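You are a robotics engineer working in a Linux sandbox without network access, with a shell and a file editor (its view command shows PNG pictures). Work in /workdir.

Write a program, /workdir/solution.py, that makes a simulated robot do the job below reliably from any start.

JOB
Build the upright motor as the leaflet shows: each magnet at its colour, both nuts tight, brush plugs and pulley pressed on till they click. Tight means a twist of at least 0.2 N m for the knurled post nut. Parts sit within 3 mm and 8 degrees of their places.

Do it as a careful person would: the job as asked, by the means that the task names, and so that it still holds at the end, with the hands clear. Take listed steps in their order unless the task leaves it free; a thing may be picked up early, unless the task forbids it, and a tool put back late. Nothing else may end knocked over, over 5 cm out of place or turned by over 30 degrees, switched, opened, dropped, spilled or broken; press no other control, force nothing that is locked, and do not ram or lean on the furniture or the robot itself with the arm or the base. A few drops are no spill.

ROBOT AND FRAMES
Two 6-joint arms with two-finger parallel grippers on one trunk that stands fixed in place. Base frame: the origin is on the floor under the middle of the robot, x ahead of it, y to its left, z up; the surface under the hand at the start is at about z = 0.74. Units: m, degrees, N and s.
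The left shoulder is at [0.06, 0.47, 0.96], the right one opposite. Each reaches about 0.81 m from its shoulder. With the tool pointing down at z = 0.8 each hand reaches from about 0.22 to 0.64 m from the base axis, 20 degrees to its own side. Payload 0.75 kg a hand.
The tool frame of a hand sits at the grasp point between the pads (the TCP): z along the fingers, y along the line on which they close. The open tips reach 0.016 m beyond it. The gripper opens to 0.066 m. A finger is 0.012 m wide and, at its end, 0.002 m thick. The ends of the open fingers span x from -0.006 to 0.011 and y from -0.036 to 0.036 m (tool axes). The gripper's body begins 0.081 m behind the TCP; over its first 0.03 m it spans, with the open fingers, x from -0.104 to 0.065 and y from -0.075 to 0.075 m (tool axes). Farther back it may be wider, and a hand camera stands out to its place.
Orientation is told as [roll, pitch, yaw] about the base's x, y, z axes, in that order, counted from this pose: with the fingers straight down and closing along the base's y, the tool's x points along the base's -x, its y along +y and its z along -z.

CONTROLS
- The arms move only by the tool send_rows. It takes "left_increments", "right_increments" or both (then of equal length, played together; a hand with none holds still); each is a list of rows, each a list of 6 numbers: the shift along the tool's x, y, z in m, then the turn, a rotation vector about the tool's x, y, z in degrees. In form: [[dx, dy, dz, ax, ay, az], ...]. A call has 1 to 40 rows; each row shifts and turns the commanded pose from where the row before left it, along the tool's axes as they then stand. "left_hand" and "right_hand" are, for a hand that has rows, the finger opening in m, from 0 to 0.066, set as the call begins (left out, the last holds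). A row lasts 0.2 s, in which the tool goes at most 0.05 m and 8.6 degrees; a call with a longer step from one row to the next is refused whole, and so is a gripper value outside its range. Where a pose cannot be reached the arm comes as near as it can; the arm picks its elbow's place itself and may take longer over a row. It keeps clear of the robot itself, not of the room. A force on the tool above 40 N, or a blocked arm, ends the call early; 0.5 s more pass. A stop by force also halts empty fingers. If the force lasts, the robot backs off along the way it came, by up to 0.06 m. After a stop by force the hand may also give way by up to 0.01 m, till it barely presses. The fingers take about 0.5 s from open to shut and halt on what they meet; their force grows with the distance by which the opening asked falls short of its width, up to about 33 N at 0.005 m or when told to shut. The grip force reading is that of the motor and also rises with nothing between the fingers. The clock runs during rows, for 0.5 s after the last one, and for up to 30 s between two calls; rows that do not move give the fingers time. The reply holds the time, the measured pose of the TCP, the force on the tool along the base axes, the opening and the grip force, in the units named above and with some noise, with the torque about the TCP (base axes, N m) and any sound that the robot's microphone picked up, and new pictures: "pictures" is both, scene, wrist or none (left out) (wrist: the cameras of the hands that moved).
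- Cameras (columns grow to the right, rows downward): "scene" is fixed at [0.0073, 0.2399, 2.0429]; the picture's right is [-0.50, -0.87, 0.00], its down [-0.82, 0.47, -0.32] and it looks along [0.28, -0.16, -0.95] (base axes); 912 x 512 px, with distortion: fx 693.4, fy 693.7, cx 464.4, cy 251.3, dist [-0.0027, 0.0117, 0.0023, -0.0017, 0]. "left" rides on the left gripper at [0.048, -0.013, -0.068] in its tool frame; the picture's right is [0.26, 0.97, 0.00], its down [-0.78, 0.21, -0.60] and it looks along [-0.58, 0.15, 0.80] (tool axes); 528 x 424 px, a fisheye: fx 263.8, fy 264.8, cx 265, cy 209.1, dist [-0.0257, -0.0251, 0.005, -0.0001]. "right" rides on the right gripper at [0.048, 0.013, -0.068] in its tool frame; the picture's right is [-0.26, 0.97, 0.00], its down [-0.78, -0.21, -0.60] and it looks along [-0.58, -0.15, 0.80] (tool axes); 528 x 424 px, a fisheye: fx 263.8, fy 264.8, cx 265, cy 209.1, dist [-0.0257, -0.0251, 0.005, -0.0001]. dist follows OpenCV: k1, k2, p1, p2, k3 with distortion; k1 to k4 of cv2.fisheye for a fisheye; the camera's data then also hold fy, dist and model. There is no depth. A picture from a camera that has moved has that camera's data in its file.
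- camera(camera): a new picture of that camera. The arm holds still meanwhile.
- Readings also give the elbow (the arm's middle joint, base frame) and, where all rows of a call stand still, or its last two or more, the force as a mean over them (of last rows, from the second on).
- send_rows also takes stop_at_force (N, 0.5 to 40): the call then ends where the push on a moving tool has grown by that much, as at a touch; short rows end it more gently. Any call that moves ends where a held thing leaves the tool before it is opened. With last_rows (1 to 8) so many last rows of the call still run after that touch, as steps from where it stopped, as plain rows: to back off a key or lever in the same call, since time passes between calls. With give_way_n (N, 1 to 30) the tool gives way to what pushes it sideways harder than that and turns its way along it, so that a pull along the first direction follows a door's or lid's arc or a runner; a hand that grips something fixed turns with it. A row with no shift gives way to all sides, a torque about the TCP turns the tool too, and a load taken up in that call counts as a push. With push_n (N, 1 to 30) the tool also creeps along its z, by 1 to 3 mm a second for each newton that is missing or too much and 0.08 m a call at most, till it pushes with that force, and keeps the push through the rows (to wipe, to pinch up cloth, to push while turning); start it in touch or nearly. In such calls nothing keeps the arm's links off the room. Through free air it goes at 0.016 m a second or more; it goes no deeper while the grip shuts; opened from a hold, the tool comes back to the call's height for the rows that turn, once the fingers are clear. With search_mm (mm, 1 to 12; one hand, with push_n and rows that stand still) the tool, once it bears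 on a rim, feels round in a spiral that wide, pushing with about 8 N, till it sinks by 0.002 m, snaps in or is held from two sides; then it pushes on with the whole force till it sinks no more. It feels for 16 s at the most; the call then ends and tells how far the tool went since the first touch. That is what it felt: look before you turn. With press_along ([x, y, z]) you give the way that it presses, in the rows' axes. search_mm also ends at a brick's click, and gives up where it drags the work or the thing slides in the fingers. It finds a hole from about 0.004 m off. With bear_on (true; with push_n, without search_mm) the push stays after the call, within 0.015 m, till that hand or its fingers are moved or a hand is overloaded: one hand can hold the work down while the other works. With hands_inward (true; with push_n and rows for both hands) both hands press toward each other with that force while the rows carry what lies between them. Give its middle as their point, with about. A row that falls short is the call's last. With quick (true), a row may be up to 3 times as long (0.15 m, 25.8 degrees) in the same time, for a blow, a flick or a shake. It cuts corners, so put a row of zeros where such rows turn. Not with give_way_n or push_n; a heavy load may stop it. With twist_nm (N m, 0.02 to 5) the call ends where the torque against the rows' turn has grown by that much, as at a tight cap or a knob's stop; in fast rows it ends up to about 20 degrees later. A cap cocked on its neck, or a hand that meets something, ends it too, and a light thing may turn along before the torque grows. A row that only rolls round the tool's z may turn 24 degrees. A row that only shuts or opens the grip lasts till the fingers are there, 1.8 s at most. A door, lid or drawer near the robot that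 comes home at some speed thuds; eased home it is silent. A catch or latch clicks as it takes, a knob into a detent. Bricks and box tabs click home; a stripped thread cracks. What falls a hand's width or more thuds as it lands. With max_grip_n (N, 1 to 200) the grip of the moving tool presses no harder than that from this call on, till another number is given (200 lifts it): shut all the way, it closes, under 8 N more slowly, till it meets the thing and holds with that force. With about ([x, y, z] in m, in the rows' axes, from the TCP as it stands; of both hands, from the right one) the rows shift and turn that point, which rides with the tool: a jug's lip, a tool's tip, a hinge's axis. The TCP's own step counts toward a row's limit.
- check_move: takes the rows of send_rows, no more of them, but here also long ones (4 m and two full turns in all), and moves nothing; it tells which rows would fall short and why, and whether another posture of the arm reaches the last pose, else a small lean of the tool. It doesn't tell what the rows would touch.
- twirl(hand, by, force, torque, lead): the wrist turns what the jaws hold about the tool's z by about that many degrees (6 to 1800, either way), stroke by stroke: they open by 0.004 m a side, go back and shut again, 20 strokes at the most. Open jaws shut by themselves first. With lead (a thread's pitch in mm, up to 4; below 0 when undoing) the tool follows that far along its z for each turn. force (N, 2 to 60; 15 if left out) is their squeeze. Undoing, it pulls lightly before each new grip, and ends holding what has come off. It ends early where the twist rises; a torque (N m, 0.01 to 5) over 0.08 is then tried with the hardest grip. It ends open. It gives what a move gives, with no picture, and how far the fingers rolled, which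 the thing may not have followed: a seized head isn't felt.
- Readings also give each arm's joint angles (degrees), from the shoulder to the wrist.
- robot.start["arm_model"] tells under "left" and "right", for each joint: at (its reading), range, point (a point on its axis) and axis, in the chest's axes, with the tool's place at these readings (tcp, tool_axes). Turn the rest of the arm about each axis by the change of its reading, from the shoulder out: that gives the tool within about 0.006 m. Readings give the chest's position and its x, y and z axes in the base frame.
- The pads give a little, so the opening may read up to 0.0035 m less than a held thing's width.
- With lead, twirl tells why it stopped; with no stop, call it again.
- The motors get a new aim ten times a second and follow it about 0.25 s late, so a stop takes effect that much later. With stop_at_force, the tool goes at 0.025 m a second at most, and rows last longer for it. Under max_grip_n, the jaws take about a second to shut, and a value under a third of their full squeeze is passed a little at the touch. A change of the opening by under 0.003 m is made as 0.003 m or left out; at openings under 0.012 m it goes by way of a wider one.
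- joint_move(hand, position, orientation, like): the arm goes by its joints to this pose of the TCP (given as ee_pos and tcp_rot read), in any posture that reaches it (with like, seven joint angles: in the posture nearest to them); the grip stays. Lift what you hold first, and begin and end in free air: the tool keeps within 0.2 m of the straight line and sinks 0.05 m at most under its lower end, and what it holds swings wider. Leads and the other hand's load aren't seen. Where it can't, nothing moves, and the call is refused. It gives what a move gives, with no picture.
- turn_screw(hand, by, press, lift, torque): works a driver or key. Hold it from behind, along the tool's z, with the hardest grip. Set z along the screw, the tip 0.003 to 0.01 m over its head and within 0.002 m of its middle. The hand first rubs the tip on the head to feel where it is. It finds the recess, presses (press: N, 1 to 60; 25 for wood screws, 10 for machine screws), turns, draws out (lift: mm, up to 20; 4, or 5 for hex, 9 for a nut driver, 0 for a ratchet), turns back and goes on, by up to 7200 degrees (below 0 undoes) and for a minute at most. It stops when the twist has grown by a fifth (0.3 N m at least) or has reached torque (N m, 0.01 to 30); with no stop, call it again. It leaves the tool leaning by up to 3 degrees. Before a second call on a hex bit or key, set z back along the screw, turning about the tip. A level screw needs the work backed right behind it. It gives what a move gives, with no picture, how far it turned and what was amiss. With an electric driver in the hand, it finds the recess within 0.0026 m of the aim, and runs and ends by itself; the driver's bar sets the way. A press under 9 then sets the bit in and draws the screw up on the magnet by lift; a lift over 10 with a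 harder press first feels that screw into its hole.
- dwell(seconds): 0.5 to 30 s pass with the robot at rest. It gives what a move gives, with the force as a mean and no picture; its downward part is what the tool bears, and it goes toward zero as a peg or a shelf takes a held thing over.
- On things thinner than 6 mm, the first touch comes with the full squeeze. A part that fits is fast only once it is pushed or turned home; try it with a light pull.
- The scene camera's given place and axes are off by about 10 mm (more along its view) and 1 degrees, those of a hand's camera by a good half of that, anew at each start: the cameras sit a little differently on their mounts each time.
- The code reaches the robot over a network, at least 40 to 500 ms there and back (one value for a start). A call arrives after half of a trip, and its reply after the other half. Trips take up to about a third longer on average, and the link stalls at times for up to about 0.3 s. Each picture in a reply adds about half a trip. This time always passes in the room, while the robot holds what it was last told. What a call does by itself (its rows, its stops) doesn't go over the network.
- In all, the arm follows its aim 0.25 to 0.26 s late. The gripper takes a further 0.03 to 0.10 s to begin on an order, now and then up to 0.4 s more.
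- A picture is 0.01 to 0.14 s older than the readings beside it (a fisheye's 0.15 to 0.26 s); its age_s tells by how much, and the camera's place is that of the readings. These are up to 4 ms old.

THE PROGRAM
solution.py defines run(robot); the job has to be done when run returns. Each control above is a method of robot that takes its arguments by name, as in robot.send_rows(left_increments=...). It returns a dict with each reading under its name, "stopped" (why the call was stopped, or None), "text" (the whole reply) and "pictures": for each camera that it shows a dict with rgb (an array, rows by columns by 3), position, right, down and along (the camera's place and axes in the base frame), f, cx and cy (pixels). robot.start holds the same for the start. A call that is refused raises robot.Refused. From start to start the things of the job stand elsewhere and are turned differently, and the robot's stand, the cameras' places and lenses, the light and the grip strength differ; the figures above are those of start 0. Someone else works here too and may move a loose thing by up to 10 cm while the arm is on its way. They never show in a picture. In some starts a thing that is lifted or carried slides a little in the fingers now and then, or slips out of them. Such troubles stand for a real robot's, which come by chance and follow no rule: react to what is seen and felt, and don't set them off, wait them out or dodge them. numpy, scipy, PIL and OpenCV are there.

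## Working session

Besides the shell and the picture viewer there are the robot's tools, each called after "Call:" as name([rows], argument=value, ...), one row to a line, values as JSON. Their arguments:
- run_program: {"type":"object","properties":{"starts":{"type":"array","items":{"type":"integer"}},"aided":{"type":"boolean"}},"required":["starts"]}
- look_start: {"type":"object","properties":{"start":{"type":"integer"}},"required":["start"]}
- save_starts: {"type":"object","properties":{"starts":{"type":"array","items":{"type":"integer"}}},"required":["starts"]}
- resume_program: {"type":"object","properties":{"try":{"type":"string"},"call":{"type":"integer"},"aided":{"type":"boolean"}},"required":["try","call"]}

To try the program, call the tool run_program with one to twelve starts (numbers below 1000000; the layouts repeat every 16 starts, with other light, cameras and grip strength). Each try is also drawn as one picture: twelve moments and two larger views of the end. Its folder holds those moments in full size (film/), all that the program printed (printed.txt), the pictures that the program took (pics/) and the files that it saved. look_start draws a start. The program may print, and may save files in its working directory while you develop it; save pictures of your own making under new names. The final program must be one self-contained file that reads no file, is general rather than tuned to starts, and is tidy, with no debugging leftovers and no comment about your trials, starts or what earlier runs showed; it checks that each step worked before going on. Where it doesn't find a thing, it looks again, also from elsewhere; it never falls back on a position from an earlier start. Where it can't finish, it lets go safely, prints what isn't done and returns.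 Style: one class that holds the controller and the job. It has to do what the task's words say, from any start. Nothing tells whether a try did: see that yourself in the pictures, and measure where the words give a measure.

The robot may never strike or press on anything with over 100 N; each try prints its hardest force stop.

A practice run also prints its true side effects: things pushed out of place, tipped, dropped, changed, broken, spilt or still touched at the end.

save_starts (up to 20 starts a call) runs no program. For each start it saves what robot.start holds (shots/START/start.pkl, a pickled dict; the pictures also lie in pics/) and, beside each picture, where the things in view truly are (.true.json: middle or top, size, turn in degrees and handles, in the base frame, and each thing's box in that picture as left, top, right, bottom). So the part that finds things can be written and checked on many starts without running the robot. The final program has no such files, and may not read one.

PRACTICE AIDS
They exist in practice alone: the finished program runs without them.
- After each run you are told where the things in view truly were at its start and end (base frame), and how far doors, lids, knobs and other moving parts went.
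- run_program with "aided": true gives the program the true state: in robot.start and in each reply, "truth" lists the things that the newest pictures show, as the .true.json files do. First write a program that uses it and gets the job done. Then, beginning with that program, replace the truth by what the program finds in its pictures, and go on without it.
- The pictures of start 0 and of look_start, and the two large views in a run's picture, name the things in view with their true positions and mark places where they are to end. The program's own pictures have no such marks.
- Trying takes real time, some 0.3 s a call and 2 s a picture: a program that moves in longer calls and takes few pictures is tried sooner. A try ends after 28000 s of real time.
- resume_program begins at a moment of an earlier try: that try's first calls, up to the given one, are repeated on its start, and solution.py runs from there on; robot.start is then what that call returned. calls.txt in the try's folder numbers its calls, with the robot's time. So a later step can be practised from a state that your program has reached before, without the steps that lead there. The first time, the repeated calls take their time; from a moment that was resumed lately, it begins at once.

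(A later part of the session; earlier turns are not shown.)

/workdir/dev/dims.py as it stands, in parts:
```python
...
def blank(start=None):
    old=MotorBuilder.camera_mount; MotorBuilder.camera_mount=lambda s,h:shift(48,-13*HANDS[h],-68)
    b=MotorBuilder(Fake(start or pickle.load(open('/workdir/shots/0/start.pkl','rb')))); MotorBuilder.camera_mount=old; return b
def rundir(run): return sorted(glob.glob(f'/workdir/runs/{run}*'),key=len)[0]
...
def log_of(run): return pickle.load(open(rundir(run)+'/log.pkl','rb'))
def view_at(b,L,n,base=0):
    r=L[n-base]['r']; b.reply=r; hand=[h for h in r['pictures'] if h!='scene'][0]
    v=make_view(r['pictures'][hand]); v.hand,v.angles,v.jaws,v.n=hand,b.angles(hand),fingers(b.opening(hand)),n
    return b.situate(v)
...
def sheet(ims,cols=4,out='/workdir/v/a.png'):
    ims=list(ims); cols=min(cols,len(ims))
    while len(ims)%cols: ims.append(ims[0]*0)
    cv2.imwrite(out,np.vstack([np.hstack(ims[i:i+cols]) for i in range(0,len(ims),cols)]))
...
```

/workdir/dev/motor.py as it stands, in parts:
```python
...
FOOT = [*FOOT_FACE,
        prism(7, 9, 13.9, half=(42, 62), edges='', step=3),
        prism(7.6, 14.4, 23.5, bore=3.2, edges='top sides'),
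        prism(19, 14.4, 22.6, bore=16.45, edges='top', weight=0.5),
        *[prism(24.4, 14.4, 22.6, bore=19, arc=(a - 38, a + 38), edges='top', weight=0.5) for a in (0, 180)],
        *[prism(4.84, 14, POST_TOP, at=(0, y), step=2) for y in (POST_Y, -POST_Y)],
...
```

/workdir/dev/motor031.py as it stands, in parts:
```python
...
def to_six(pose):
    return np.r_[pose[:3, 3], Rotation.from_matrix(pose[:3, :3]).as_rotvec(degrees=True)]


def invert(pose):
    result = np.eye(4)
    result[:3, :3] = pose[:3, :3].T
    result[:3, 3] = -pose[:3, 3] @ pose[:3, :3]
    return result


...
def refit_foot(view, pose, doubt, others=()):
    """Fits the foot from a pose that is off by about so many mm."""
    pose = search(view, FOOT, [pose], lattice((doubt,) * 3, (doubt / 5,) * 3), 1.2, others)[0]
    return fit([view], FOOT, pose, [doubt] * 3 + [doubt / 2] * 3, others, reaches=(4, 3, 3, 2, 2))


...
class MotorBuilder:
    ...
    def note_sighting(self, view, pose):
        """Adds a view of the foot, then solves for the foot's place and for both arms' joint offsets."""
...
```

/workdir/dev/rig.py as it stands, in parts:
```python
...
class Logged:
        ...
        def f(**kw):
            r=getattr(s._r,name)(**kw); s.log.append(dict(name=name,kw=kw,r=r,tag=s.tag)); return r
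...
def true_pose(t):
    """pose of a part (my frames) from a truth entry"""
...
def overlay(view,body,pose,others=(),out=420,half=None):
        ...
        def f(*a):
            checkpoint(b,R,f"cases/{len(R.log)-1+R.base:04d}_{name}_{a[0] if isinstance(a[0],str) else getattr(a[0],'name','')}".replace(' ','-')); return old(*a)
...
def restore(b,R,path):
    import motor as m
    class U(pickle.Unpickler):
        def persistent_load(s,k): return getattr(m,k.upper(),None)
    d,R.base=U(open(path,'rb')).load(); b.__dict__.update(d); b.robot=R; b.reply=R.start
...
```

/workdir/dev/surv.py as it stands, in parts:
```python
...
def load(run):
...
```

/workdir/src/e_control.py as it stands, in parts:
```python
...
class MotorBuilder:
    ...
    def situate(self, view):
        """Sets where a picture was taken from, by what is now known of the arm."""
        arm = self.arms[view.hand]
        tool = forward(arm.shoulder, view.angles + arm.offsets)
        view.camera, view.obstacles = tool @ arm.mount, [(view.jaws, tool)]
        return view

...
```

```bash
cd /workdir && cat dev/rig.py dev/dims.py dev/g dev/ed.py dev/cases.py show py; ls runs; df -h /workdir | tail -1
```

```text
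"""dev harness: logs calls, checkpoints the builder"""
import pickle, numpy as np, time, os, cv2, glob
cv2.setNumThreads(1)
np.set_printoptions(precision=2, suppress=True, linewidth=200)
class Logged:
    base=0
    def __init__(s, robot):
        s._r=robot; s.start=robot.start; s.Refused=robot.Refused; s.log=[dict(name='start',kw={},r=robot.start,tag='')]; s.tag=''
    def __getattr__(s,name):
        def f(**kw):
            r=getattr(s._r,name)(**kw); s.log.append(dict(name=name,kw=kw,r=r,tag=s.tag)); return r
        return f
    def save(s): pickle.dump(s.log,open('log.pkl','wb'))
def truth(r,name): return [t for t in r.get('truth',[]) if name in t['name']]
def true_pose(t):
    """pose of a part (my frames) from a truth entry"""
    import motor as m
    c=np.array(t['centre'])*1e3; n=t['name']; yaw=t['yaw']; h=t['size'][2]*1e3
    if 'foot' in n or 'block' in n: yaw+=90
    if 'plug' in n and c[2]<750: return m.shift(*c)@m.turn('z',yaw)@m.turn('y',-90)@m.shift(z=-15.5)
    if 'plug' in n: h=31
    M=m.shift(*c)@m.turn('z',yaw)@m.shift(z=-h/2)
    return M@m.shift(-19.3) if 'magnet' in n else M
def layout(s):
    import json
    d={}
    for f in glob.glob(f'/workdir/shots/{s%16}/pics/*.true.json'):
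        for t in json.load(open(f))['things']:
            if 'centre' in t and 'size' in t: d[(t['name'],tuple(t['centre']))]=t
    return list(d.values())
def true_poses(things,correct=np.eye(4)):
    import motor as m
    out={}
    for name in [s[0] for s in m.STEPS]+['parts block']:
        key={'ring':'yoke ring','left nut':'nut','right nut':'nut','left plug':'brush plug','right plug':'brush plug'}.get(name,name)
        T=sorted([t for t in things if key in t['name']],key=lambda t:-t['centre'][1])
        if T: out[name]=correct@true_pose(T[-1] if 'right' in name else T[0])
    return out
def fill(b,things,correct=np.eye(4)):
    import motor as m
    for k,v in true_poses(things,correct).items(): b.parts[k].pose=v
    b.area=m.Delaunay(np.vstack([[pose[:2,3] for _,pose in b.scenery()],b.foot[:2,3]+m.lattice((100,150),(100,150))]))
def overlay(view,body,pose,others=(),out=420,half=None):
    import motor as m
    _,uv,_,_=m.visible_edges(view,body,pose,others)
    if not len(uv): uv=np.array([[264.,212]]); half=200
    c=(uv.min(0)+uv.max(0))/2; half=half or (uv.max(0)-uv.min(0)).max()/2+14; s=out/2/half
    im=cv2.warpAffine(view.lens['rgb'][:,:,::-1],np.array([[-s,0,out/2+s*c[0]],[0,-s,out/2+s*c[1]]]),(out,out),flags=cv2.INTER_CUBIC)
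    im=(255*(im/255.)**.75).astype(np.uint8)
    for u in uv: cv2.circle(im,tuple(int(v) for v in (out/2-(u-c)*s)*4),3,(0,255,0),-1,cv2.LINE_8,2)
    return im
KINDS='RING RED_MAGNET BLUE_MAGNET ARMATURE COLLAR BRIDGE NUT PLUG PULLEY BLOCK'.split()
def instrument(b,R,folder='dbg'):
    os.makedirs(folder,exist_ok=True); out=open('debug.txt','a')
    def debug(tag,view,body,found,info=None):
        n=len(R.log)-1+R.base; line=f"{n} {tag} "+(f"sup {found.support:.2f} n {found.seen:.0f} " if found is not None else '')+(' '.join(str(x if isinstance(x,(str,list,bool)) else np.round(x,2)) for x in info) if isinstance(info,tuple) else str(info))
        if tag=='DONE':
            line+=f" t={b.reply['time_s']:.0f} "+str([(t['name'][:9],(np.array(t['centre'])*1e3).round().astype(int).tolist(),t['yaw'],t.get('tilt')) for t in [t for l in R.log if l['r'].get('pictures') for t in [l['r'].get('truth',[])]][-1] if (info.split()[-1] in t['name'] or 'foot' in t['name']) and 'centre' in t and 'size' in t])
        out.write(line+'\n'); out.flush()
        if tag in('DONE','MISHAP','route'): checkpoint(b,R,f'{n:04d}')
        if view is not None:
            im=overlay(view,body,found.pose); cv2.putText(im,f'{n} {tag} {found.support:.2f}',(4,14),0,.5,(0,0,255),1); cv2.imwrite(f"{folder}/{n:04d}_{tag.replace(' ','_')}.jpg",im)
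    b.debug=debug; record_cases(b,R)
def record_cases(b,R):
    os.makedirs('cases',exist_ok=True)
    def wrap(name):
        old=getattr(b,name)
        def f(*a):
            checkpoint(b,R,f"cases/{len(R.log)-1+R.base:04d}_{name}_{a[0] if isinstance(a[0],str) else getattr(a[0],'name','')}".replace(' ','-')); return old(*a)
        setattr(b,name,f)
    for name in 'confirm refit_held refit_motor refit_host gap_under'.split(): wrap(name)
def checkpoint(b,R,name):
    d={k:v for k,v in b.__dict__.items() if k not in('robot','debug','reply') and not callable(v)}
    import sys; m=sys.modules[type(b).__module__]
    kinds={id(getattr(m,k)):k for k in KINDS}
    class P(pickle.Pickler):
        def persistent_id(s,o): return kinds.get(id(o))
    with open(f'{name}.pkl' if '/' in name else f'ck_{name}.pkl','wb') as f: P(f).dump((d,len(R.log)-1+R.base))
def restore(b,R,path):
    import motor as m
    class U(pickle.Unpickler):
        def persistent_load(s,k): return getattr(m,k.upper(),None)
    d,R.base=U(open(path,'rb')).load(); b.__dict__.update(d); b.robot=R; b.reply=R.start
def notes(r): return [l for l in r['text'].split('\n') if not l.startswith(('left_','right_','chest','left joints','right joints'))]
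def all_truth(log):
    d={}
    for l in log:
        for t in l['r'].get('truth',[]):
            if 'centre' in t and 'size' in t: d.setdefault((t['name'],tuple(np.round(t['centre'],2))),t)
    return list(d.values())
def resume(robot,run,n):
    """builder as it stood after call n of an earlier try (held/fitted state is that of the last checkpoint)"""
    import motor as m, dims
    L=dims.log_of(run); b=dims.builder(run,n); n0=b.robot.base; R=Logged(robot); R.base=n
    for l in L[n0+1:n+1]:
        b.reply=l['r']
        for h in m.HANDS:
            if h+'_increments' in l['kw']:
                a=b.arms[h]; a.parked=False
                for row in l['kw'][h+'_increments']: a.command=a.command@m.from_six(np.array(row)*[1e3,1e3,1e3,1,1,1])
                if l['r']['stopped']: a.command=b.reading(h)
    b.robot=R; b.reply=robot.start; instrument(b,R); return b,R
def seen_truth(b,*names): return [(t['name'][:4],(np.array(t['centre'])*1e3).round().astype(int).tolist(),t['yaw']) for t in b.reply.get('truth',[]) if any(n in t['name'] for n in names) and 'centre' in t and t['centre'][2]>.77]
"""offline: rebuild views from a run's log, fit model dimensions"""
from rig import *
from motor import *
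import sys, motor
class Fake:
    def __init__(s,start): s.start=start
def blank(start=None):
    old=MotorBuilder.camera_mount; MotorBuilder.camera_mount=lambda s,h:shift(48,-13*HANDS[h],-68)
    b=MotorBuilder(Fake(start or pickle.load(open('/workdir/shots/0/start.pkl','rb')))); MotorBuilder.camera_mount=old; return b
def rundir(run): return sorted(glob.glob(f'/workdir/runs/{run}*'),key=len)[0]
def builder(run,n):
    """state at the last checkpoint at or before call n"""
    b=blank(); f=rundir(run)+'/ck_cal.pkl' if n=='cal' else [f for f in sorted(glob.glob(rundir(run)+'/ck_0*.pkl')+glob.glob(rundir(run)+'/ck_1*.pkl')) if int(f[-8:-4])<=n][-1]
    restore(b,b.robot,f); return b
def log_of(run): return pickle.load(open(rundir(run)+'/log.pkl','rb'))
def view_at(b,L,n,base=0):
    r=L[n-base]['r']; b.reply=r; hand=[h for h in r['pictures'] if h!='scene'][0]
    v=make_view(r['pictures'][hand]); v.hand,v.angles,v.jaws,v.n=hand,b.angles(hand),fingers(b.opening(hand)),n
    return b.situate(v)
def talk(b): b.debug=lambda tag,view,body,found,info=None: print(tag,f"sup {found.support:.2f} n {found.seen:.0f}" if found else '',*([x if isinstance(x,(str,list,bool)) else np.round(x,2) for x in info] if isinstance(info,tuple) else [info]))
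def dimfit(model,g,free,items,reaches=(5,4,3,2,2),sig=2.,pose_sd=(10,10,10,5,5,.01)):
    """items: [view, pose, others, group]; poses in a group move together (in the body frame)"""
    g0=dict(g); groups=sorted({it[3] for it in items}); nf=len(free)
    for reach in reaches:
        A=[];D=[];W=[]
        for v,M,others,grp in items:
            eye=apply(invert(M),v.camera[:3,3]); body=model(g); E=outline(body,eye)
            ok=~hidden(body,E[:,:3],eye)&in_sight(v,apply(M,E[:,:3]),others); i=np.flatnonzero(ok)
            P=apply(M,E[i,:3]); uv=project(v,P); al=(project(v,P+.05*E[i,3:6]@M[:3,:3].T)-uv)/.05; sc=length(al)+1e-9; n=al[:,::-1]*[1,-1]/sc[:,None]
            d,st=nearest_edges(v,uv,n,reach); J=np.zeros((len(i),nf+6*len(groups)))
            for a,key in enumerate(free):
                for e in (.002,-.002):
                    E2=outline(model({**g,key:g[key]+e}),eye)
                    if len(E2)==len(E): J[:,a]=((project(v,apply(M,E2[i,:3]))-uv)*n).sum(1)/e; break
            k=nf+6*groups.index(grp)
            J[:,k:k+6]=np.stack([((project(v,apply(M@from_six(e),E[i,:3]))-uv)*n).sum(1)/1e-3 for e in np.eye(6)*1e-3],1)
            A.append(J);D.append(d);W.append(np.minimum(st,20)/20*E[i,6]*np.minimum(1,sc/1.5))
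        A=np.vstack(A);d=np.concatenate(D);w0=np.concatenate(W);x=np.zeros(A.shape[1])
        pr=np.r_[np.full(nf,1/sig**2),np.tile(1/np.square(pose_sd),len(groups))]; b0=np.r_[[g0[k]-g[k] for k in free],np.zeros(6*len(groups))]
        for c in (reach,reach/2,reach/3,reach/4):
            w=w0/(1+((d-A@x)/c)**2); H=A.T@(A*w[:,None])+np.diag(pr); x=np.linalg.solve(H,A.T@(w*d)+pr*b0)
        for a,key in enumerate(free): g[key]+=x[a]
        for it in items: k=nf+6*groups.index(it[3]); it[1]=it[1]@from_six(x[k:k+6])
    sd=np.sqrt(np.diag(np.linalg.inv(H)))[:nf]*.5
    print('med res',np.median(np.abs(d-A@x)[w0>0]).round(3),{k:f'{g[k]:.2f}±{s:.2f}' for k,s in zip(free,sd)})
def sheet(ims,cols=4,out='/workdir/v/a.png'):
    ims=list(ims); cols=min(cols,len(ims))
    while len(ims)%cols: ims.append(ims[0]*0)
    cv2.imwrite(out,np.vstack([np.hstack(ims[i:i+cols]) for i in range(0,len(ims),cols)]))
def crop(view,centre,half,out=500,gamma=.75):
    c=project(view,np.array(centre,float)); s=out/2/half
    im=cv2.warpAffine(view.lens['rgb'][:,:,::-1],np.array([[-s,0,out/2+s*c[0]],[0,-s,out/2+s*c[1]]]),(out,out),flags=cv2.INTER_CUBIC)
    return (255*(im/255.)**gamma).astype(np.uint8)
#!/bin/bash
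# g RUN a z [pattern]: debug lines between calls a and z
awk -v a=$2 -v z=$3 '$1>=a && $1<=z' /workdir/runs/$1/debug.txt | grep -v "neighbour\|calibrate" | grep -E "${4:-.}" | sed 's/  */ /g; s/\[ /[/g; s/ \]/]/g; s/stopped in row//; s/; the commanded pose.*//' | cut -c1-${W:-150}
import re
def sub(f,a,b,n=1):
    p='/workdir/src/'+f+'.py'; s=open(p).read(); assert s.count(a)>=1,(f,a); assert n==0 or s.count(a)==n,(f,a,s.count(a)); open(p,'w').write(s.replace(a,b))
def between(f,a,b,new):
    p='/workdir/src/'+f+'.py'; s=open(p).read(); i=s.index(a); j=s.index(b,i+1); open(p,'w').write(s[:i]+new+s[j:])
"""iterate over recorded measurement cases with the current code"""
from dims import *
import fnmatch
def runs(pat='*'): return [d.split('/')[-2] for p in pat.split(',') for d in sorted(glob.glob(f'/workdir/runs/{p}*/cases'))]
def cases(pattern,pat='*',keep=lambda b,part:True):
    for run in runs(pat):
        files=sorted(glob.glob(f'{rundir(run)}/cases/*.pkl')); sel=[f for f in files if fnmatch.fnmatch(os.path.basename(f)[5:-4],pattern)]
        if not sel or not os.path.exists(rundir(run)+'/log.pkl'): continue
        L=log_of(run); b=blank(); restore(b,b.robot,files[0])
        ft=[t for l in L[:50] for t in l['r'].get('truth',[]) if 'foot' in t['name']]
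        C=b.foot@invert(true_pose(ft[-1])) if ft else None; sight0=len(b.sightings)
        for f in sel:
            restore(b,b.robot,f); n=b.robot.base; name=os.path.basename(f)[:-4].split('_')[-1].replace('-',' ')
            for p in b.parts.values(): p.mouths=([s[3] for s in STEPS if s[0]==p.name]+[None])[0]; p.seat=([s[2] for s in STEPS if s[0]==p.name]+[None])[0]
            r=L[n]['r']; hand=[h for h in r['pictures'] if h!='scene'][0]
            part=b.parts.get(name) or b.arms[hand].held
            if not keep(b,part): continue
            v=view_at(b,L,n); b.debug=lambda *a:None
            if b.arms[hand].held and 'refit_held' not in f: v.obstacles.append((b.arms[hand].held.kind.body,b.carried(hand)))
            t=None
            if part is not None and C is not None and b.surveys==1:
                key={'ring':'yoke ring'}.get(part.name,part.name.replace('left ','').replace('right ',''))
                at=apply(b.carried(hand) if b.arms[hand].held is part else part.pose,part.kind.middle)
                ts=[dict(t,at=apply(C,np.array(t['centre'])*1e3),yaw=t['yaw']+heading(C[:2,0])) for t in r.get('truth',[]) if key in t['name'] and 'centre' in t and 'panel' not in t['name']]
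                t=min(ts,key=lambda t:length(t['at']-at),default=None)
            yield Record(run=run,n=n,b=b,view=v,hand=hand,part=part,truth=t,C=C,reply=r)
        del L
#!/usr/bin/env python3
"""show RUN pattern... : montage of dbg pictures into v/a.png"""
import sys,glob,cv2,numpy as np
run=sorted(glob.glob(f'/workdir/runs/{sys.argv[1]}*'),key=len)[0]; fs=[f for p in sys.argv[2:] for f in sorted(glob.glob(f'{run}/dbg/*{p}*'))] if not sys.argv[2].startswith('p:') else [f for p in sys.argv[2:] for f in sorted(glob.glob(f'{run}/pics/{p[2:]}*.png'))]
ims=[cv2.imread(f) if '/dbg/' in f else cv2.rotate(cv2.imread(f),cv2.ROTATE_180) for f in fs[:12]]; c=min(len(ims),4 if ims[0].shape[1]<500 else 3)
while len(ims)%c: ims.append(ims[0]*0)
cv2.imwrite('/workdir/v/a.png',np.vstack([np.hstack(ims[i:i+c]) for i in range(0,len(ims),c)]))
#!/bin/bash
export PYTHONPATH=$PYTHONPATH:/workdir/dev
export OMP_NUM_THREADS=1 OPENBLAS_NUM_THREADS=1
exec python3 "$@"
002_start1
003_start0
004_start0
005_start0
006_start0
006_start22
006_start7
007_start0
008_start0
009_start1
009_start11
009_start13
009_start14
009_start4
009_start7
010_start1
011_start0
012_start0
013_start0
014_start0
015_start0
016_start0
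017_start0
018_start0
019_start0
020_start0
021_start0
022_start0
023_start0
024_start0
025_start0
025_start6
026_start0
026_start6
027_start19
027_start25
027_start28
027_start30
027_start34
027_start39
027_start45
027_start58
028_start0
028_start1
028_start13
028_start19
029_start19
030_start0
030_start1
030_start10
030_start12
030_start13
030_start2
030_start5
030_start8
031_start0
031_start1
031_start12
031_start13
031_start2
031_start8
/dev/vda        252G  5.4G   76G   7% /
```

```bash
cd /workdir && W=200 dev/g 031_start2 0 80 'spot|calib' | head -60
```

```text
3 spot sup 0.74 n 210 right
26 spot sup 0.86 n 395 left
46 spotted sup 0.74 n 699 ring 0.73 [100.21 95.34 15.66] 0.0
46 spotted sup 0.71 n 635 parts block 0.7 [133.3 -101.23 10.47] 0.0
46 spotted sup 0.66 n 854 armature 0.65 [-26.99 -223.69 49.97] 0.0
46 spotted sup 0.94 n 609 bridge 0.93 [15.9 196.39 4.18] 0.0
46 spotted sup 0.73 n 430 pulley 0.71 [38.06 -223.67 6.99] 0.0
46 spotted sup 0.87 n 321 red magnet 0.85 [-92.68 189.69 19.67] 0.0
46 spotted sup 0.74 n 402 blue magnet 0.72 [-86.9 7.46 19.73] 0.0
46 spotted sup 0.81 n 375 left nut 0.74 [-146.56 -114.59 7.07] 0.0
46 spotted sup 0.68 n 443 right nut 0.57 [-16.4 -137.12 7.01] 0.0
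46 spotted sup 0.70 n 277 left plug 0.67 [104.72 -9.32 6.08] 90.0
46 spotted sup 0.58 n 324 right plug 0.56 [98.52 -173.69 6.42] 90.0
46 spotted sup 0.72 n 323 collar 0.7 [-91.26 -44.52 4.29] 0.0
```

```bash
cd /workdir && grep -E "spot |calibrate" runs/031_start2/debug.txt | head -30; cat > dev/cal.py <<'E'
"""replays the survey offline: cal.py RUN..."""
from dims import *
import sys
def survey_views(run):
    L=log_of(run); ck=sorted(glob.glob(rundir(run)+'/ck_0*.pkl'))[0]; b=blank(); restore(b,b.robot,ck); n0=b.robot.base
    idx=[n for n in range(1,n0+1) if L[n]['r'].get('pictures')]
    ft=[t for l in L[:n0] for t in l['r'].get('truth',[]) if 'foot' in t['name']]
    return b,L,idx,(true_pose(ft[-1]) if ft else None)
if __name__=='__main__':
    b,L,idx,T=survey_views(sys.argv[1])
    print({h:a.offsets for h,a in b.arms.items()}, to_six(invert(T)@b.foot))
    ims=[]
    for n in idx[:8]:
        v=view_at(b,L,n); f=refit_foot(v,b.foot,8); print(n,v.hand,round(f.support,2),round(f.seen),to_six(invert(b.foot)@f.pose))
        ims.append(overlay(v,FOOT,f.pose,out=380))
    sheet(ims)
E
./build; ./py dev/cal.py 031_start2
```

```text
3 spot sup 0.74 n 210 right
5 calibrate sup 0.55 n 372 [-6.28  6.78 10.04  1.09  2.18 -0.68]
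7 calibrate sup 0.67 n 423 [-0.93 -3.37 15.94 -0.83 -0.8   0.06]
9 calibrate sup 0.31 n 351 [-3.99 -4.89  4.37 -1.14  0.08  0.32]
11 calibrate sup 0.72 n 458 [ 0.05 -4.47 16.4  -0.81  1.01 -0.84]
13 calibrate sup 0.85 n 306 [-6.95  2.63  6.55 -1.81  3.07 -0.33]
15 calibrate sup 0.79 n 276 [-0.95 -3.59  1.09 -0.58  1.29  0.39]
17 calibrate sup 0.84 n 312 [-3.6  -1.62  1.51 -1.41  1.53 -0.62]
19 calibrate sup 0.82 n 243 [-4.43 -0.07 -1.89 -0.58  1.55 -0.14]
21 calibrate sup 0.00 n 0 [-6.36 -6.44 -6.4   0.    0.    0.  ]
23 calibrate sup 0.84 n 98 [-2.86  0.82 -1.71 -0.1   0.74 -0.06]
26 spot sup 0.86 n 395 left
28 calibrate sup 0.86 n 415 [-0.52  0.27 -0.73 -0.09  0.38 -0.06]
30 calibrate sup 0.81 n 413 [ 0.58 -0.53 -0.02 -0.22 -0.07 -0.13]
32 calibrate sup 0.85 n 365 [ 0.55 -0.33  0.12 -0.18  0.12 -0.14]
34 calibrate sup 0.85 n 436 [-0.17  0.48 -0.16  0.1  -0.15 -0.07]
36 calibrate sup 0.82 n 206 [ 0.88 -1.2  -0.69 -0.34 -0.33  0.26]
38 calibrate sup 0.85 n 330 [ 0.15  0.8   0.07  0.22 -0.14 -0.15]
40 calibrate sup 0.83 n 308 [ 0.66  0.25  0.21 -0.02 -0.35 -0.24]
42 calibrate sup 0.85 n 67 [-0.5   0.98  1.24  0.37  0.2   0.07]
44 calibrate sup 0.97 n 64 [-0.07  3.74  2.71  0.86  0.86  0.32]
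46 calibrate sup 0.67 n 14 [ 0.78  2.14 -2.77 -0.27  0.01  0.08]
{'left': array([-1.34,  0.33, -0.34,  3.94, -0.74,  6.26]), 'right': array([ 0.78,  1.22, -2.08, -2.01,  0.94, -2.28])} [3.02 2.2  0.   0.   0.   0.11]
3 right 0.82 216 [ 0.37 -1.16 -0.96 -0.62  0.28 -0.16]
5 right 0.83 387 [-2.33 -0.61  0.9  -0.29  0.59 -0.11]
7 right 0.84 421 [-2.07 -1.07  1.49 -0.24  0.41 -0.1 ]
9 right 0.86 323 [-3.17  1.99  1.03 -0.31  0.84  0.35]
11 right 0.84 454 [-1.35 -1.46  1.88 -0.4   0.33 -0.47]
13 right 0.85 306 [-1.7  -0.58  0.28 -0.46  0.65 -0.15]
15 right 0.78 276 [-0.76 -1.8   1.37 -0.12 -0.27 -0.01]
17 right 0.84 312 [-1.14 -2.07  1.7  -0.5   0.55 -0.34]
```

```bash
cd /workdir && cat > dev/cal2.py <<'E'
from cal import *
for run in sys.argv[1:]:
    b,L,idx,T=survey_views(run); print(run,{h:a.offsets for h,a in b.arms.items()}, to_six(invert(T)@b.foot))
    views=[view_at(b,L,n) for n in idx]
    for it in range(3):
        fits=[(v,refit_foot(b.situate(v),b.foot,5)) for v in views]
        fits=[(v,f) for v,f in fits if f.support>.7 and f.seen>100]
        for h in HANDS:
            R=np.array([to_six(invert(b.foot)@f.pose) for v,f in fits if v.hand==h]); print(' ',it,h,len(R),'rms',np.sqrt((R**2).mean(0)))
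        b.sightings=[(v.hand,v.angles,invert(v.camera)@f.pose) for v,f in fits[:-1]]
        b.note_sighting(fits[-1][0],fits[-1][1].pose)
    print('  ',{h:a.offsets for h,a in b.arms.items()}, to_six(invert(T)@b.foot))
E
./py dev/cal2.py 031_start2 031_start0 031_start1 031_start13 031_start8 031_start12
```

```text
031_start2 {'left': array([-1.34,  0.33, -0.34,  3.94, -0.74,  6.26]), 'right': array([ 0.78,  1.22, -2.08, -2.01,  0.94, -2.28])} [3.02 2.2  0.   0.   0.   0.11]
  0 left 8 rms [0.31 0.22 0.17 0.16 0.16 0.13]
  0 right 9 rms [1.74 1.57 1.27 0.34 0.56 0.25]
  1 left 8 rms [0.32 0.18 0.2  0.15 0.16 0.12]
  1 right 9 rms [0.42 0.27 0.44 0.29 0.27 0.13]
  2 left 8 rms [0.3  0.19 0.19 0.15 0.15 0.12]
  2 right 9 rms [0.43 0.32 0.51 0.28 0.26 0.13]
   {'left': array([-1.42,  0.42, -0.3 ,  3.95, -0.81,  6.27]), 'right': array([ 0.69,  0.77, -0.48, -1.93, -0.87, -2.49])} [ 2.39  1.81 -0.98  0.    0.    0.  ]
031_start0 {'left': array([ 1.12, -0.72,  0.6 , -2.65,  1.65,  0.68]), 'right': array([-1.25, -0.21, -0.13,  3.54,  1.91, -2.76])} [-5.12  1.09  0.62  0.    0.    0.15]
  0 left 9 rms [0.64 0.28 0.37 0.2  0.27 0.11]
  0 right 10 rms [0.83 0.77 0.48 0.31 0.19 0.17]
  1 left 9 rms [0.63 0.37 0.54 0.2  0.24 0.09]
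  1 right 10 rms [0.65 0.77 0.49 0.31 0.21 0.12]
  2 left 9 rms [0.31 0.6  0.71 0.24 0.21 0.11]
  2 right 10 rms [0.7  0.43 0.25 0.3  0.18 0.15]
   {'left': array([ 1.11, -0.61,  0.47, -2.62,  1.74,  0.64]), 'right': array([-1.26, -0.18, -0.07,  3.52,  1.83, -2.73])} [-4.96  0.91  0.08  0.    0.    0.13]
031_start1 {'left': array([-1.07,  0.16, -0.28, -0.29, -1.39,  0.56]), 'right': array([-0.89, -0.16,  0.26, -0.33,  2.75, -1.08])} [-0.87 -8.13 -0.64  0.    0.   -1.06]
  0 left 9 rms [0.26 0.58 0.71 0.16 0.24 0.13]
  0 right 9 rms [0.9  0.62 0.72 0.32 0.23 0.17]
  1 left 9 rms [0.26 0.64 0.83 0.11 0.29 0.12]
  1 right 9 rms [0.94 0.67 0.76 0.3  0.19 0.16]
  2 left 9 rms [0.24 0.67 0.86 0.12 0.27 0.12]
  2 right 9 rms [0.89 0.65 0.74 0.3  0.21 0.16]
   {'left': array([-1.05, -0.05, -0.33, -0.29, -1.19,  0.58]), 'right': array([-0.89, -0.21, -0.05, -0.31,  3.07, -1.11])} [-0.9  -7.94  1.71  0.    0.   -1.06]
031_start13 {'left': array([-1.81,  0.56, -0.2 ,  6.58, -0.01, -1.31]), 'right': array([-0.04,  0.57, -1.04,  1.46, -0.7 , -4.09])} [ 1.69  6.   -1.92  0.    0.    0.31]
  0 left 8 rms [0.26 0.26 0.35 0.29 0.23 0.1 ]
  0 right 10 rms [0.49 0.91 0.93 0.29 0.33 0.21]
  1 left 8 rms [0.23 0.28 0.33 0.29 0.24 0.1 ]
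  1 right 10 rms [0.37 0.78 0.73 0.26 0.29 0.18]
  2 left 8 rms [0.22 0.3  0.35 0.32 0.22 0.1 ]
  2 right 10 rms [0.42 0.52 0.54 0.17 0.29 0.18]
   {'left': array([-1.85,  0.51, -0.2 ,  6.55,  0.04, -1.28]), 'right': array([-0.03,  0.35, -0.6 ,  1.46, -1.04, -4.09])} [ 1.24  5.58 -1.53  0.    0.    0.26]
031_start8 {'left': array([ 0.74, -0.11,  0.38, -0.32, -0.17,  0.69]), 'right': array([ 0.3 ,  0.03, -0.25,  0.71, -2.21,  1.85])} [ 4.26  3.08 -0.54  0.    0.    0.58]
  0 left 9 rms [0.28 0.54 0.46 0.24 0.21 0.14]
  0 right 9 rms [0.45 0.46 0.73 0.31 0.18 0.15]
  1 left 9 rms [0.32 0.26 0.38 0.27 0.28 0.11]
  1 right 9 rms [0.38 0.3  0.59 0.22 0.17 0.12]
  2 left 9 rms [0.22 0.33 0.53 0.27 0.36 0.11]
  2 right 9 rms [0.47 0.48 0.79 0.27 0.19 0.15]
   {'left': array([ 0.73, -0.13,  0.3 , -0.34, -0.05,  0.69]), 'right': array([ 0.29, -0.02, -0.26,  0.74, -2.15,  1.84])} [ 4.12  3.01 -0.09  0.    0.    0.56]
031_start12 {'left': array([ 0.52, -0.32,  0.44, -0.53, -1.61, -1.58]), 'right': array([ 0.18,  0.33, -0.56,  0.52, -2.15,  0.75])} [ 8.14  2.36 -1.25  0.    0.    0.35]
  0 left 9 rms [0.4  0.4  0.45 0.3  0.25 0.14]
  0 right 9 rms [0.81 0.46 0.58 0.32 0.24 0.18]
  1 left 9 rms [0.4  0.41 0.48 0.3  0.25 0.13]
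  1 right 9 rms [0.69 0.61 0.44 0.31 0.27 0.23]
  2 left 9 rms [0.37 0.43 0.45 0.3  0.26 0.14]
  2 right 9 rms [0.71 0.49 0.37 0.3  0.27 0.24]
   {'left': array([ 0.52, -0.29,  0.41, -0.52, -1.61, -1.58]), 'right': array([ 0.17,  0.34, -0.55,  0.52, -2.18,  0.75])} [ 8.22  2.26 -1.41  0.    0.    0.35]
```

```bash
cd /workdir && cat dev/feet.py; ./py - <<'E'
import glob,json
zs=set()
for f in glob.glob('/workdir/shots/*/pics/*scene.true.json'):
    for t in json.load(open(f))['things']:
        if 'foot' in t['name'] and 'centre' in t: zs.add((f.split('/')[3],t['centre'][2],t['yaw']))
print(sorted(zs))
E
W=170 dev/g 031_start2 520 600 | head -70
```

```text
"""feet.py RUN: where each picture puts the foot, against the truth"""
from cases import *
np.set_printoptions(precision=1); last=None
for c in cases('refit_motor_*',sys.argv[1]):
    b=c.b; out=[]; b.debug=lambda tag,view,body,found,info=None: out.append(found)
    T=[x for x in c.reply['truth'] if 'foot' in x['name'] or 'bridge' in x['name'] and x['centre'][2]>.8]
    if not T: continue
    key=(c.run,c.hand,tuple((c.view.angles/12).round()))
    if key==last: continue
    last=key; before=b.foot.copy()
    try: b.refit_motor(c.view)
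    except RuntimeError as e: print(e)
    print(c.run,c.n,c.hand[0],c.view.angles.round().astype(int),'%.2f n%.0f'%(out[-1].support,out[-1].seen),'est-true',b.foot[:2,3]-np.array(T[0]['centre'][:2])*1e3,'moved',b.foot[:2,3]-before[:2,3])
print([a.offsets for a in b.arms.values()])
[('0', 0.786, -90.0), ('1', 0.786, -90.0), ('10', 0.786, -90.0), ('11', 0.786, -90.0), ('12', 0.786, -90.0), ('13', 0.786, -90.0), ('14', 0.786, -90.0), ('15', 0.786, -90.0), ('2', 0.786, -90.0), ('3', 0.786, -90.0), ('4', 0.786, -90.0), ('5', 0.786, -90.0), ('6', 0.786, -90.0), ('7', 0.786, -90.0), ('8', 0.786, -90.0), ('9', 0.786, -90.0)]
522 spotted sup 0.75 n 700 parts block 0.74 [136.97 -98.77 10.61] 0.0
522 route right plug [('r', 6.8), ('r', 6.3)] 45.56 45.0 13
526 rest sup 0.94 n 117 right plug [-0.01 -0.05 0.05 -0.13 0.02 0.]
531 rest sup 0.93 n 96 right plug [0.46 0.64 -0.74 0.45 -0.06 -0.]
534 unsettled [-2.05 -0.07 -0.9 -0.34 -0.18 0.1]
534 at grasp [-2.01 -0.17 -0.91 -0.34 -0.18 0.1]
535 shut 11.5 32.4
537 held sup 0.80 n 71 [-1.16 -0.09 -0.01 -0.01 -0. -0.01] loose [-1.18 -0.02 -0.45] slide 0.0
541 held sup 0.63 n 66 [0.5 -1.13 3.97 -0. -0. 0.01] loose [0.75 -1.67 8.98] slide -4.14
541 foot sup 0.44 n 40 [-1.98 2.35 0.03 -0. 0. -0.34]
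541 host sup 0.22 n 91 bridge [-0.09 -0.6 0.01 0. 0. -0.58]
544 held sup 0.63 n 66 [0.01 -0.04 0.01 0.05 -0. 0.04] loose [0.18 -0.26 0.02] slide 0.0
544 foot sup 0.40 n 43 [-2.24 1.56 0.05 -0. 0. 0.09]
544 host sup 0.26 n 89 bridge [0.5 -0.26 0.01 0. 0. 0.22]
545 dry [-0.17 -0.37 5.7]
546 peck 82.99 [0. 0.] [0.86 1.01 -3.12] [2.1, 2.4, 3.0] 11.5
547 lower 64.69 [2.29 3.95 15.48] [0.2, -0.4, 9.8]
551 held sup 0.77 n 65 [0.18 0.56 0.01 0.22 -3.57 0.3] loose [-0.03 0.56 -0.04] slide -0.0
551 foot sup 0.45 n 38 [-2.2 4.33 0. -0.01 0. -0.33]
551 host sup 0.21 n 91 bridge [0.17 1.69 0.01 -0. 0. -1.46]
556 unsettled [0.36 0.65 -0.08 -0.36 -0.08 -0.1]
557 held sup 0.87 n 66 [-0.18 0.11 0.01 -0.55 -2.26 -0.19] loose [-0.3 -0.01 -0.77] slide -0.0
557 foot sup 0.44 n 32 [-2.12 3.19 0.05 -0. 0. 0.67]
557 host sup 0.19 n 81 bridge [0.32 -1.77 -0.01 0. 0. -0.57]
559 held sup 0.86 n 67 [-0.14 0.02 0.01 -0.28 -1.39 -0.09] loose [-0.07 -0.05 -0.31] slide 0.0
559 foot sup 0.46 n 27 [-3.83 6.1 0.06 -0. 0. 0.48]
559 host sup 0.18 n 82 bridge [-0.19 1.48 0.03 -0. -0. 0.11]
560 dry [-0.02 -1.32 3.37]
561 peck 82.99 [0. 0.] [0.61 -0.63 -2.27] [-1.9, -1.0, 3.3] 11.5
562 peck 82.99 [0. 0.6] [2.18 -0.29 -2.23] [1.2, 0.9, 3.4] 11.5
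563 peck 82.99 [0. 0.6] [0.33 0.7 -2.25] [-0.3, -1.3, 3.2] 11.5
564 peck 82.99 [-0.6 -0.3] [0.04 -0.16 -2.42] [-0.2, -1.2, 4.7] 11.5
565 lower 64.69 [2.34 3.05 16.14] [-7.3, -8.8, 12.7]
568 held sup 0.83 n 66 [0.18 0.14 0.01 -0.46 -1.37 -0.12] loose [0.24 -0.01 -0.45] slide 0.0
568 foot sup 0.39 n 32 [-4.17 3.51 0.03 -0.01 -0. -0.17]
568 host sup 0.21 n 87 bridge [-0.37 1.3 0.02 -0. -0. 0.08]
573 unsettled [-1.09 0.2 -0.32 -0.37 -0.49 0.06]
574 held sup 0.84 n 68 [-0.04 0.03 0.01 -0.81 -0.1 -0.37] loose [0. -0.13 -0.] slide 0.0
574 foot sup 0.49 n 29 [-6.94 -1.01 -0. -0. 0. 0.47]
574 host sup 0.20 n 83 bridge [-0.09 -0.47 -0.03 0. -0. -0.14]
575 dry [0.87 -1.19 4.97]
576 peck 82.99 [0. 0.] [1.18 0.1 -1.62] [-2.1, -2.3, 4.1] 11.5
577 peck 82.99 [-0.3 0.] [1.14 0.17 -1.58] [-0.3, -0.9, 4.7] 11.5
578 peck 82.99 [-0.3 -0.3] [0.15 -0.06 -1.8] [0.9, -0.1, 4.2] 11.5
579 peck 82.99 [-0.3 1.2] [0.46 -0.24 -1.79] [-1.7, -2.8, 4.8] 11.5
580 peck 82.99 [-0.3 1.2] [1.39 1.18 -1.78] [-0.1, -1.3, 4.9] 11.5
581 peck 82.99 [-0.6 1.2] [-0.13 0.39 -1.68] [-1.4, -3.0, 5.3] 11.5
582 peck 82.99 [-0.3 -1.5] [-1.22 -0.3 -1.63] [-1.6, -3.7, 5.5] 11.5
583 peck 82.99 [0. -1.5] [0.09 -0.76 -1.86] [-0.1, -1.3, 5.1] 11.5
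587 held sup 0.89 n 68 [0.06 0.01 0. 0.18 -1.06 0.18] loose [0.09 -0.09 -0.67] slide 0.0
587 foot sup 0.51 n 33 [-6.41 4.16 -0.01 -0. 0. 0.52]
587 host sup 0.22 n 90 bridge [0.14 1.48 0.02 -0. 0. -0.54]
592 unsettled [1.1 1.18 -0.23 -0.44 -0.13 0.07]
593 held sup 0.81 n 69 [-0.06 -0.04 0. -0.14 -0.59 -0.04] loose [-0.04 -0.12 -0.32] slide 0.0
593 foot sup 0.47 n 28 [-3.31 3.58 0.03 -0. 0. -0.45]
593 host sup 0.29 n 83 bridge [-0.2 1.78 0.07 -0. -0. -0.01]
594 dry [1.33 -0.07 6.56]
595 peck 82.99 [0. 0.] [1.25 -0.03 -1.78] [-2.7, -2.5, 5.4] 11.5
596 peck 82.99 [-0.3 0.] [0.81 0.08 -1.74] [-1.5, -1.3, 4.5] 11.5
597 peck 82.99 [-0.6 -0.3] [0.03 -0.4 -1.87] [-2.8, -4.4, 4.8] 11.5
598 peck 82.99 [-0.3 1.2] [2.11 -0.01 -1.59] [-0.5, -2.7, 4.7] 11.5
599 peck 82.99 [-0.3 1.2] [0.45 0.96 -1.45] [0.6, -0.4, 4.0] 11.5
600 peck 82.99 [-0.9 0.6] [-1.04 0.31 -1.42] [-2.4, -4.0, 6.2] 11.5
```

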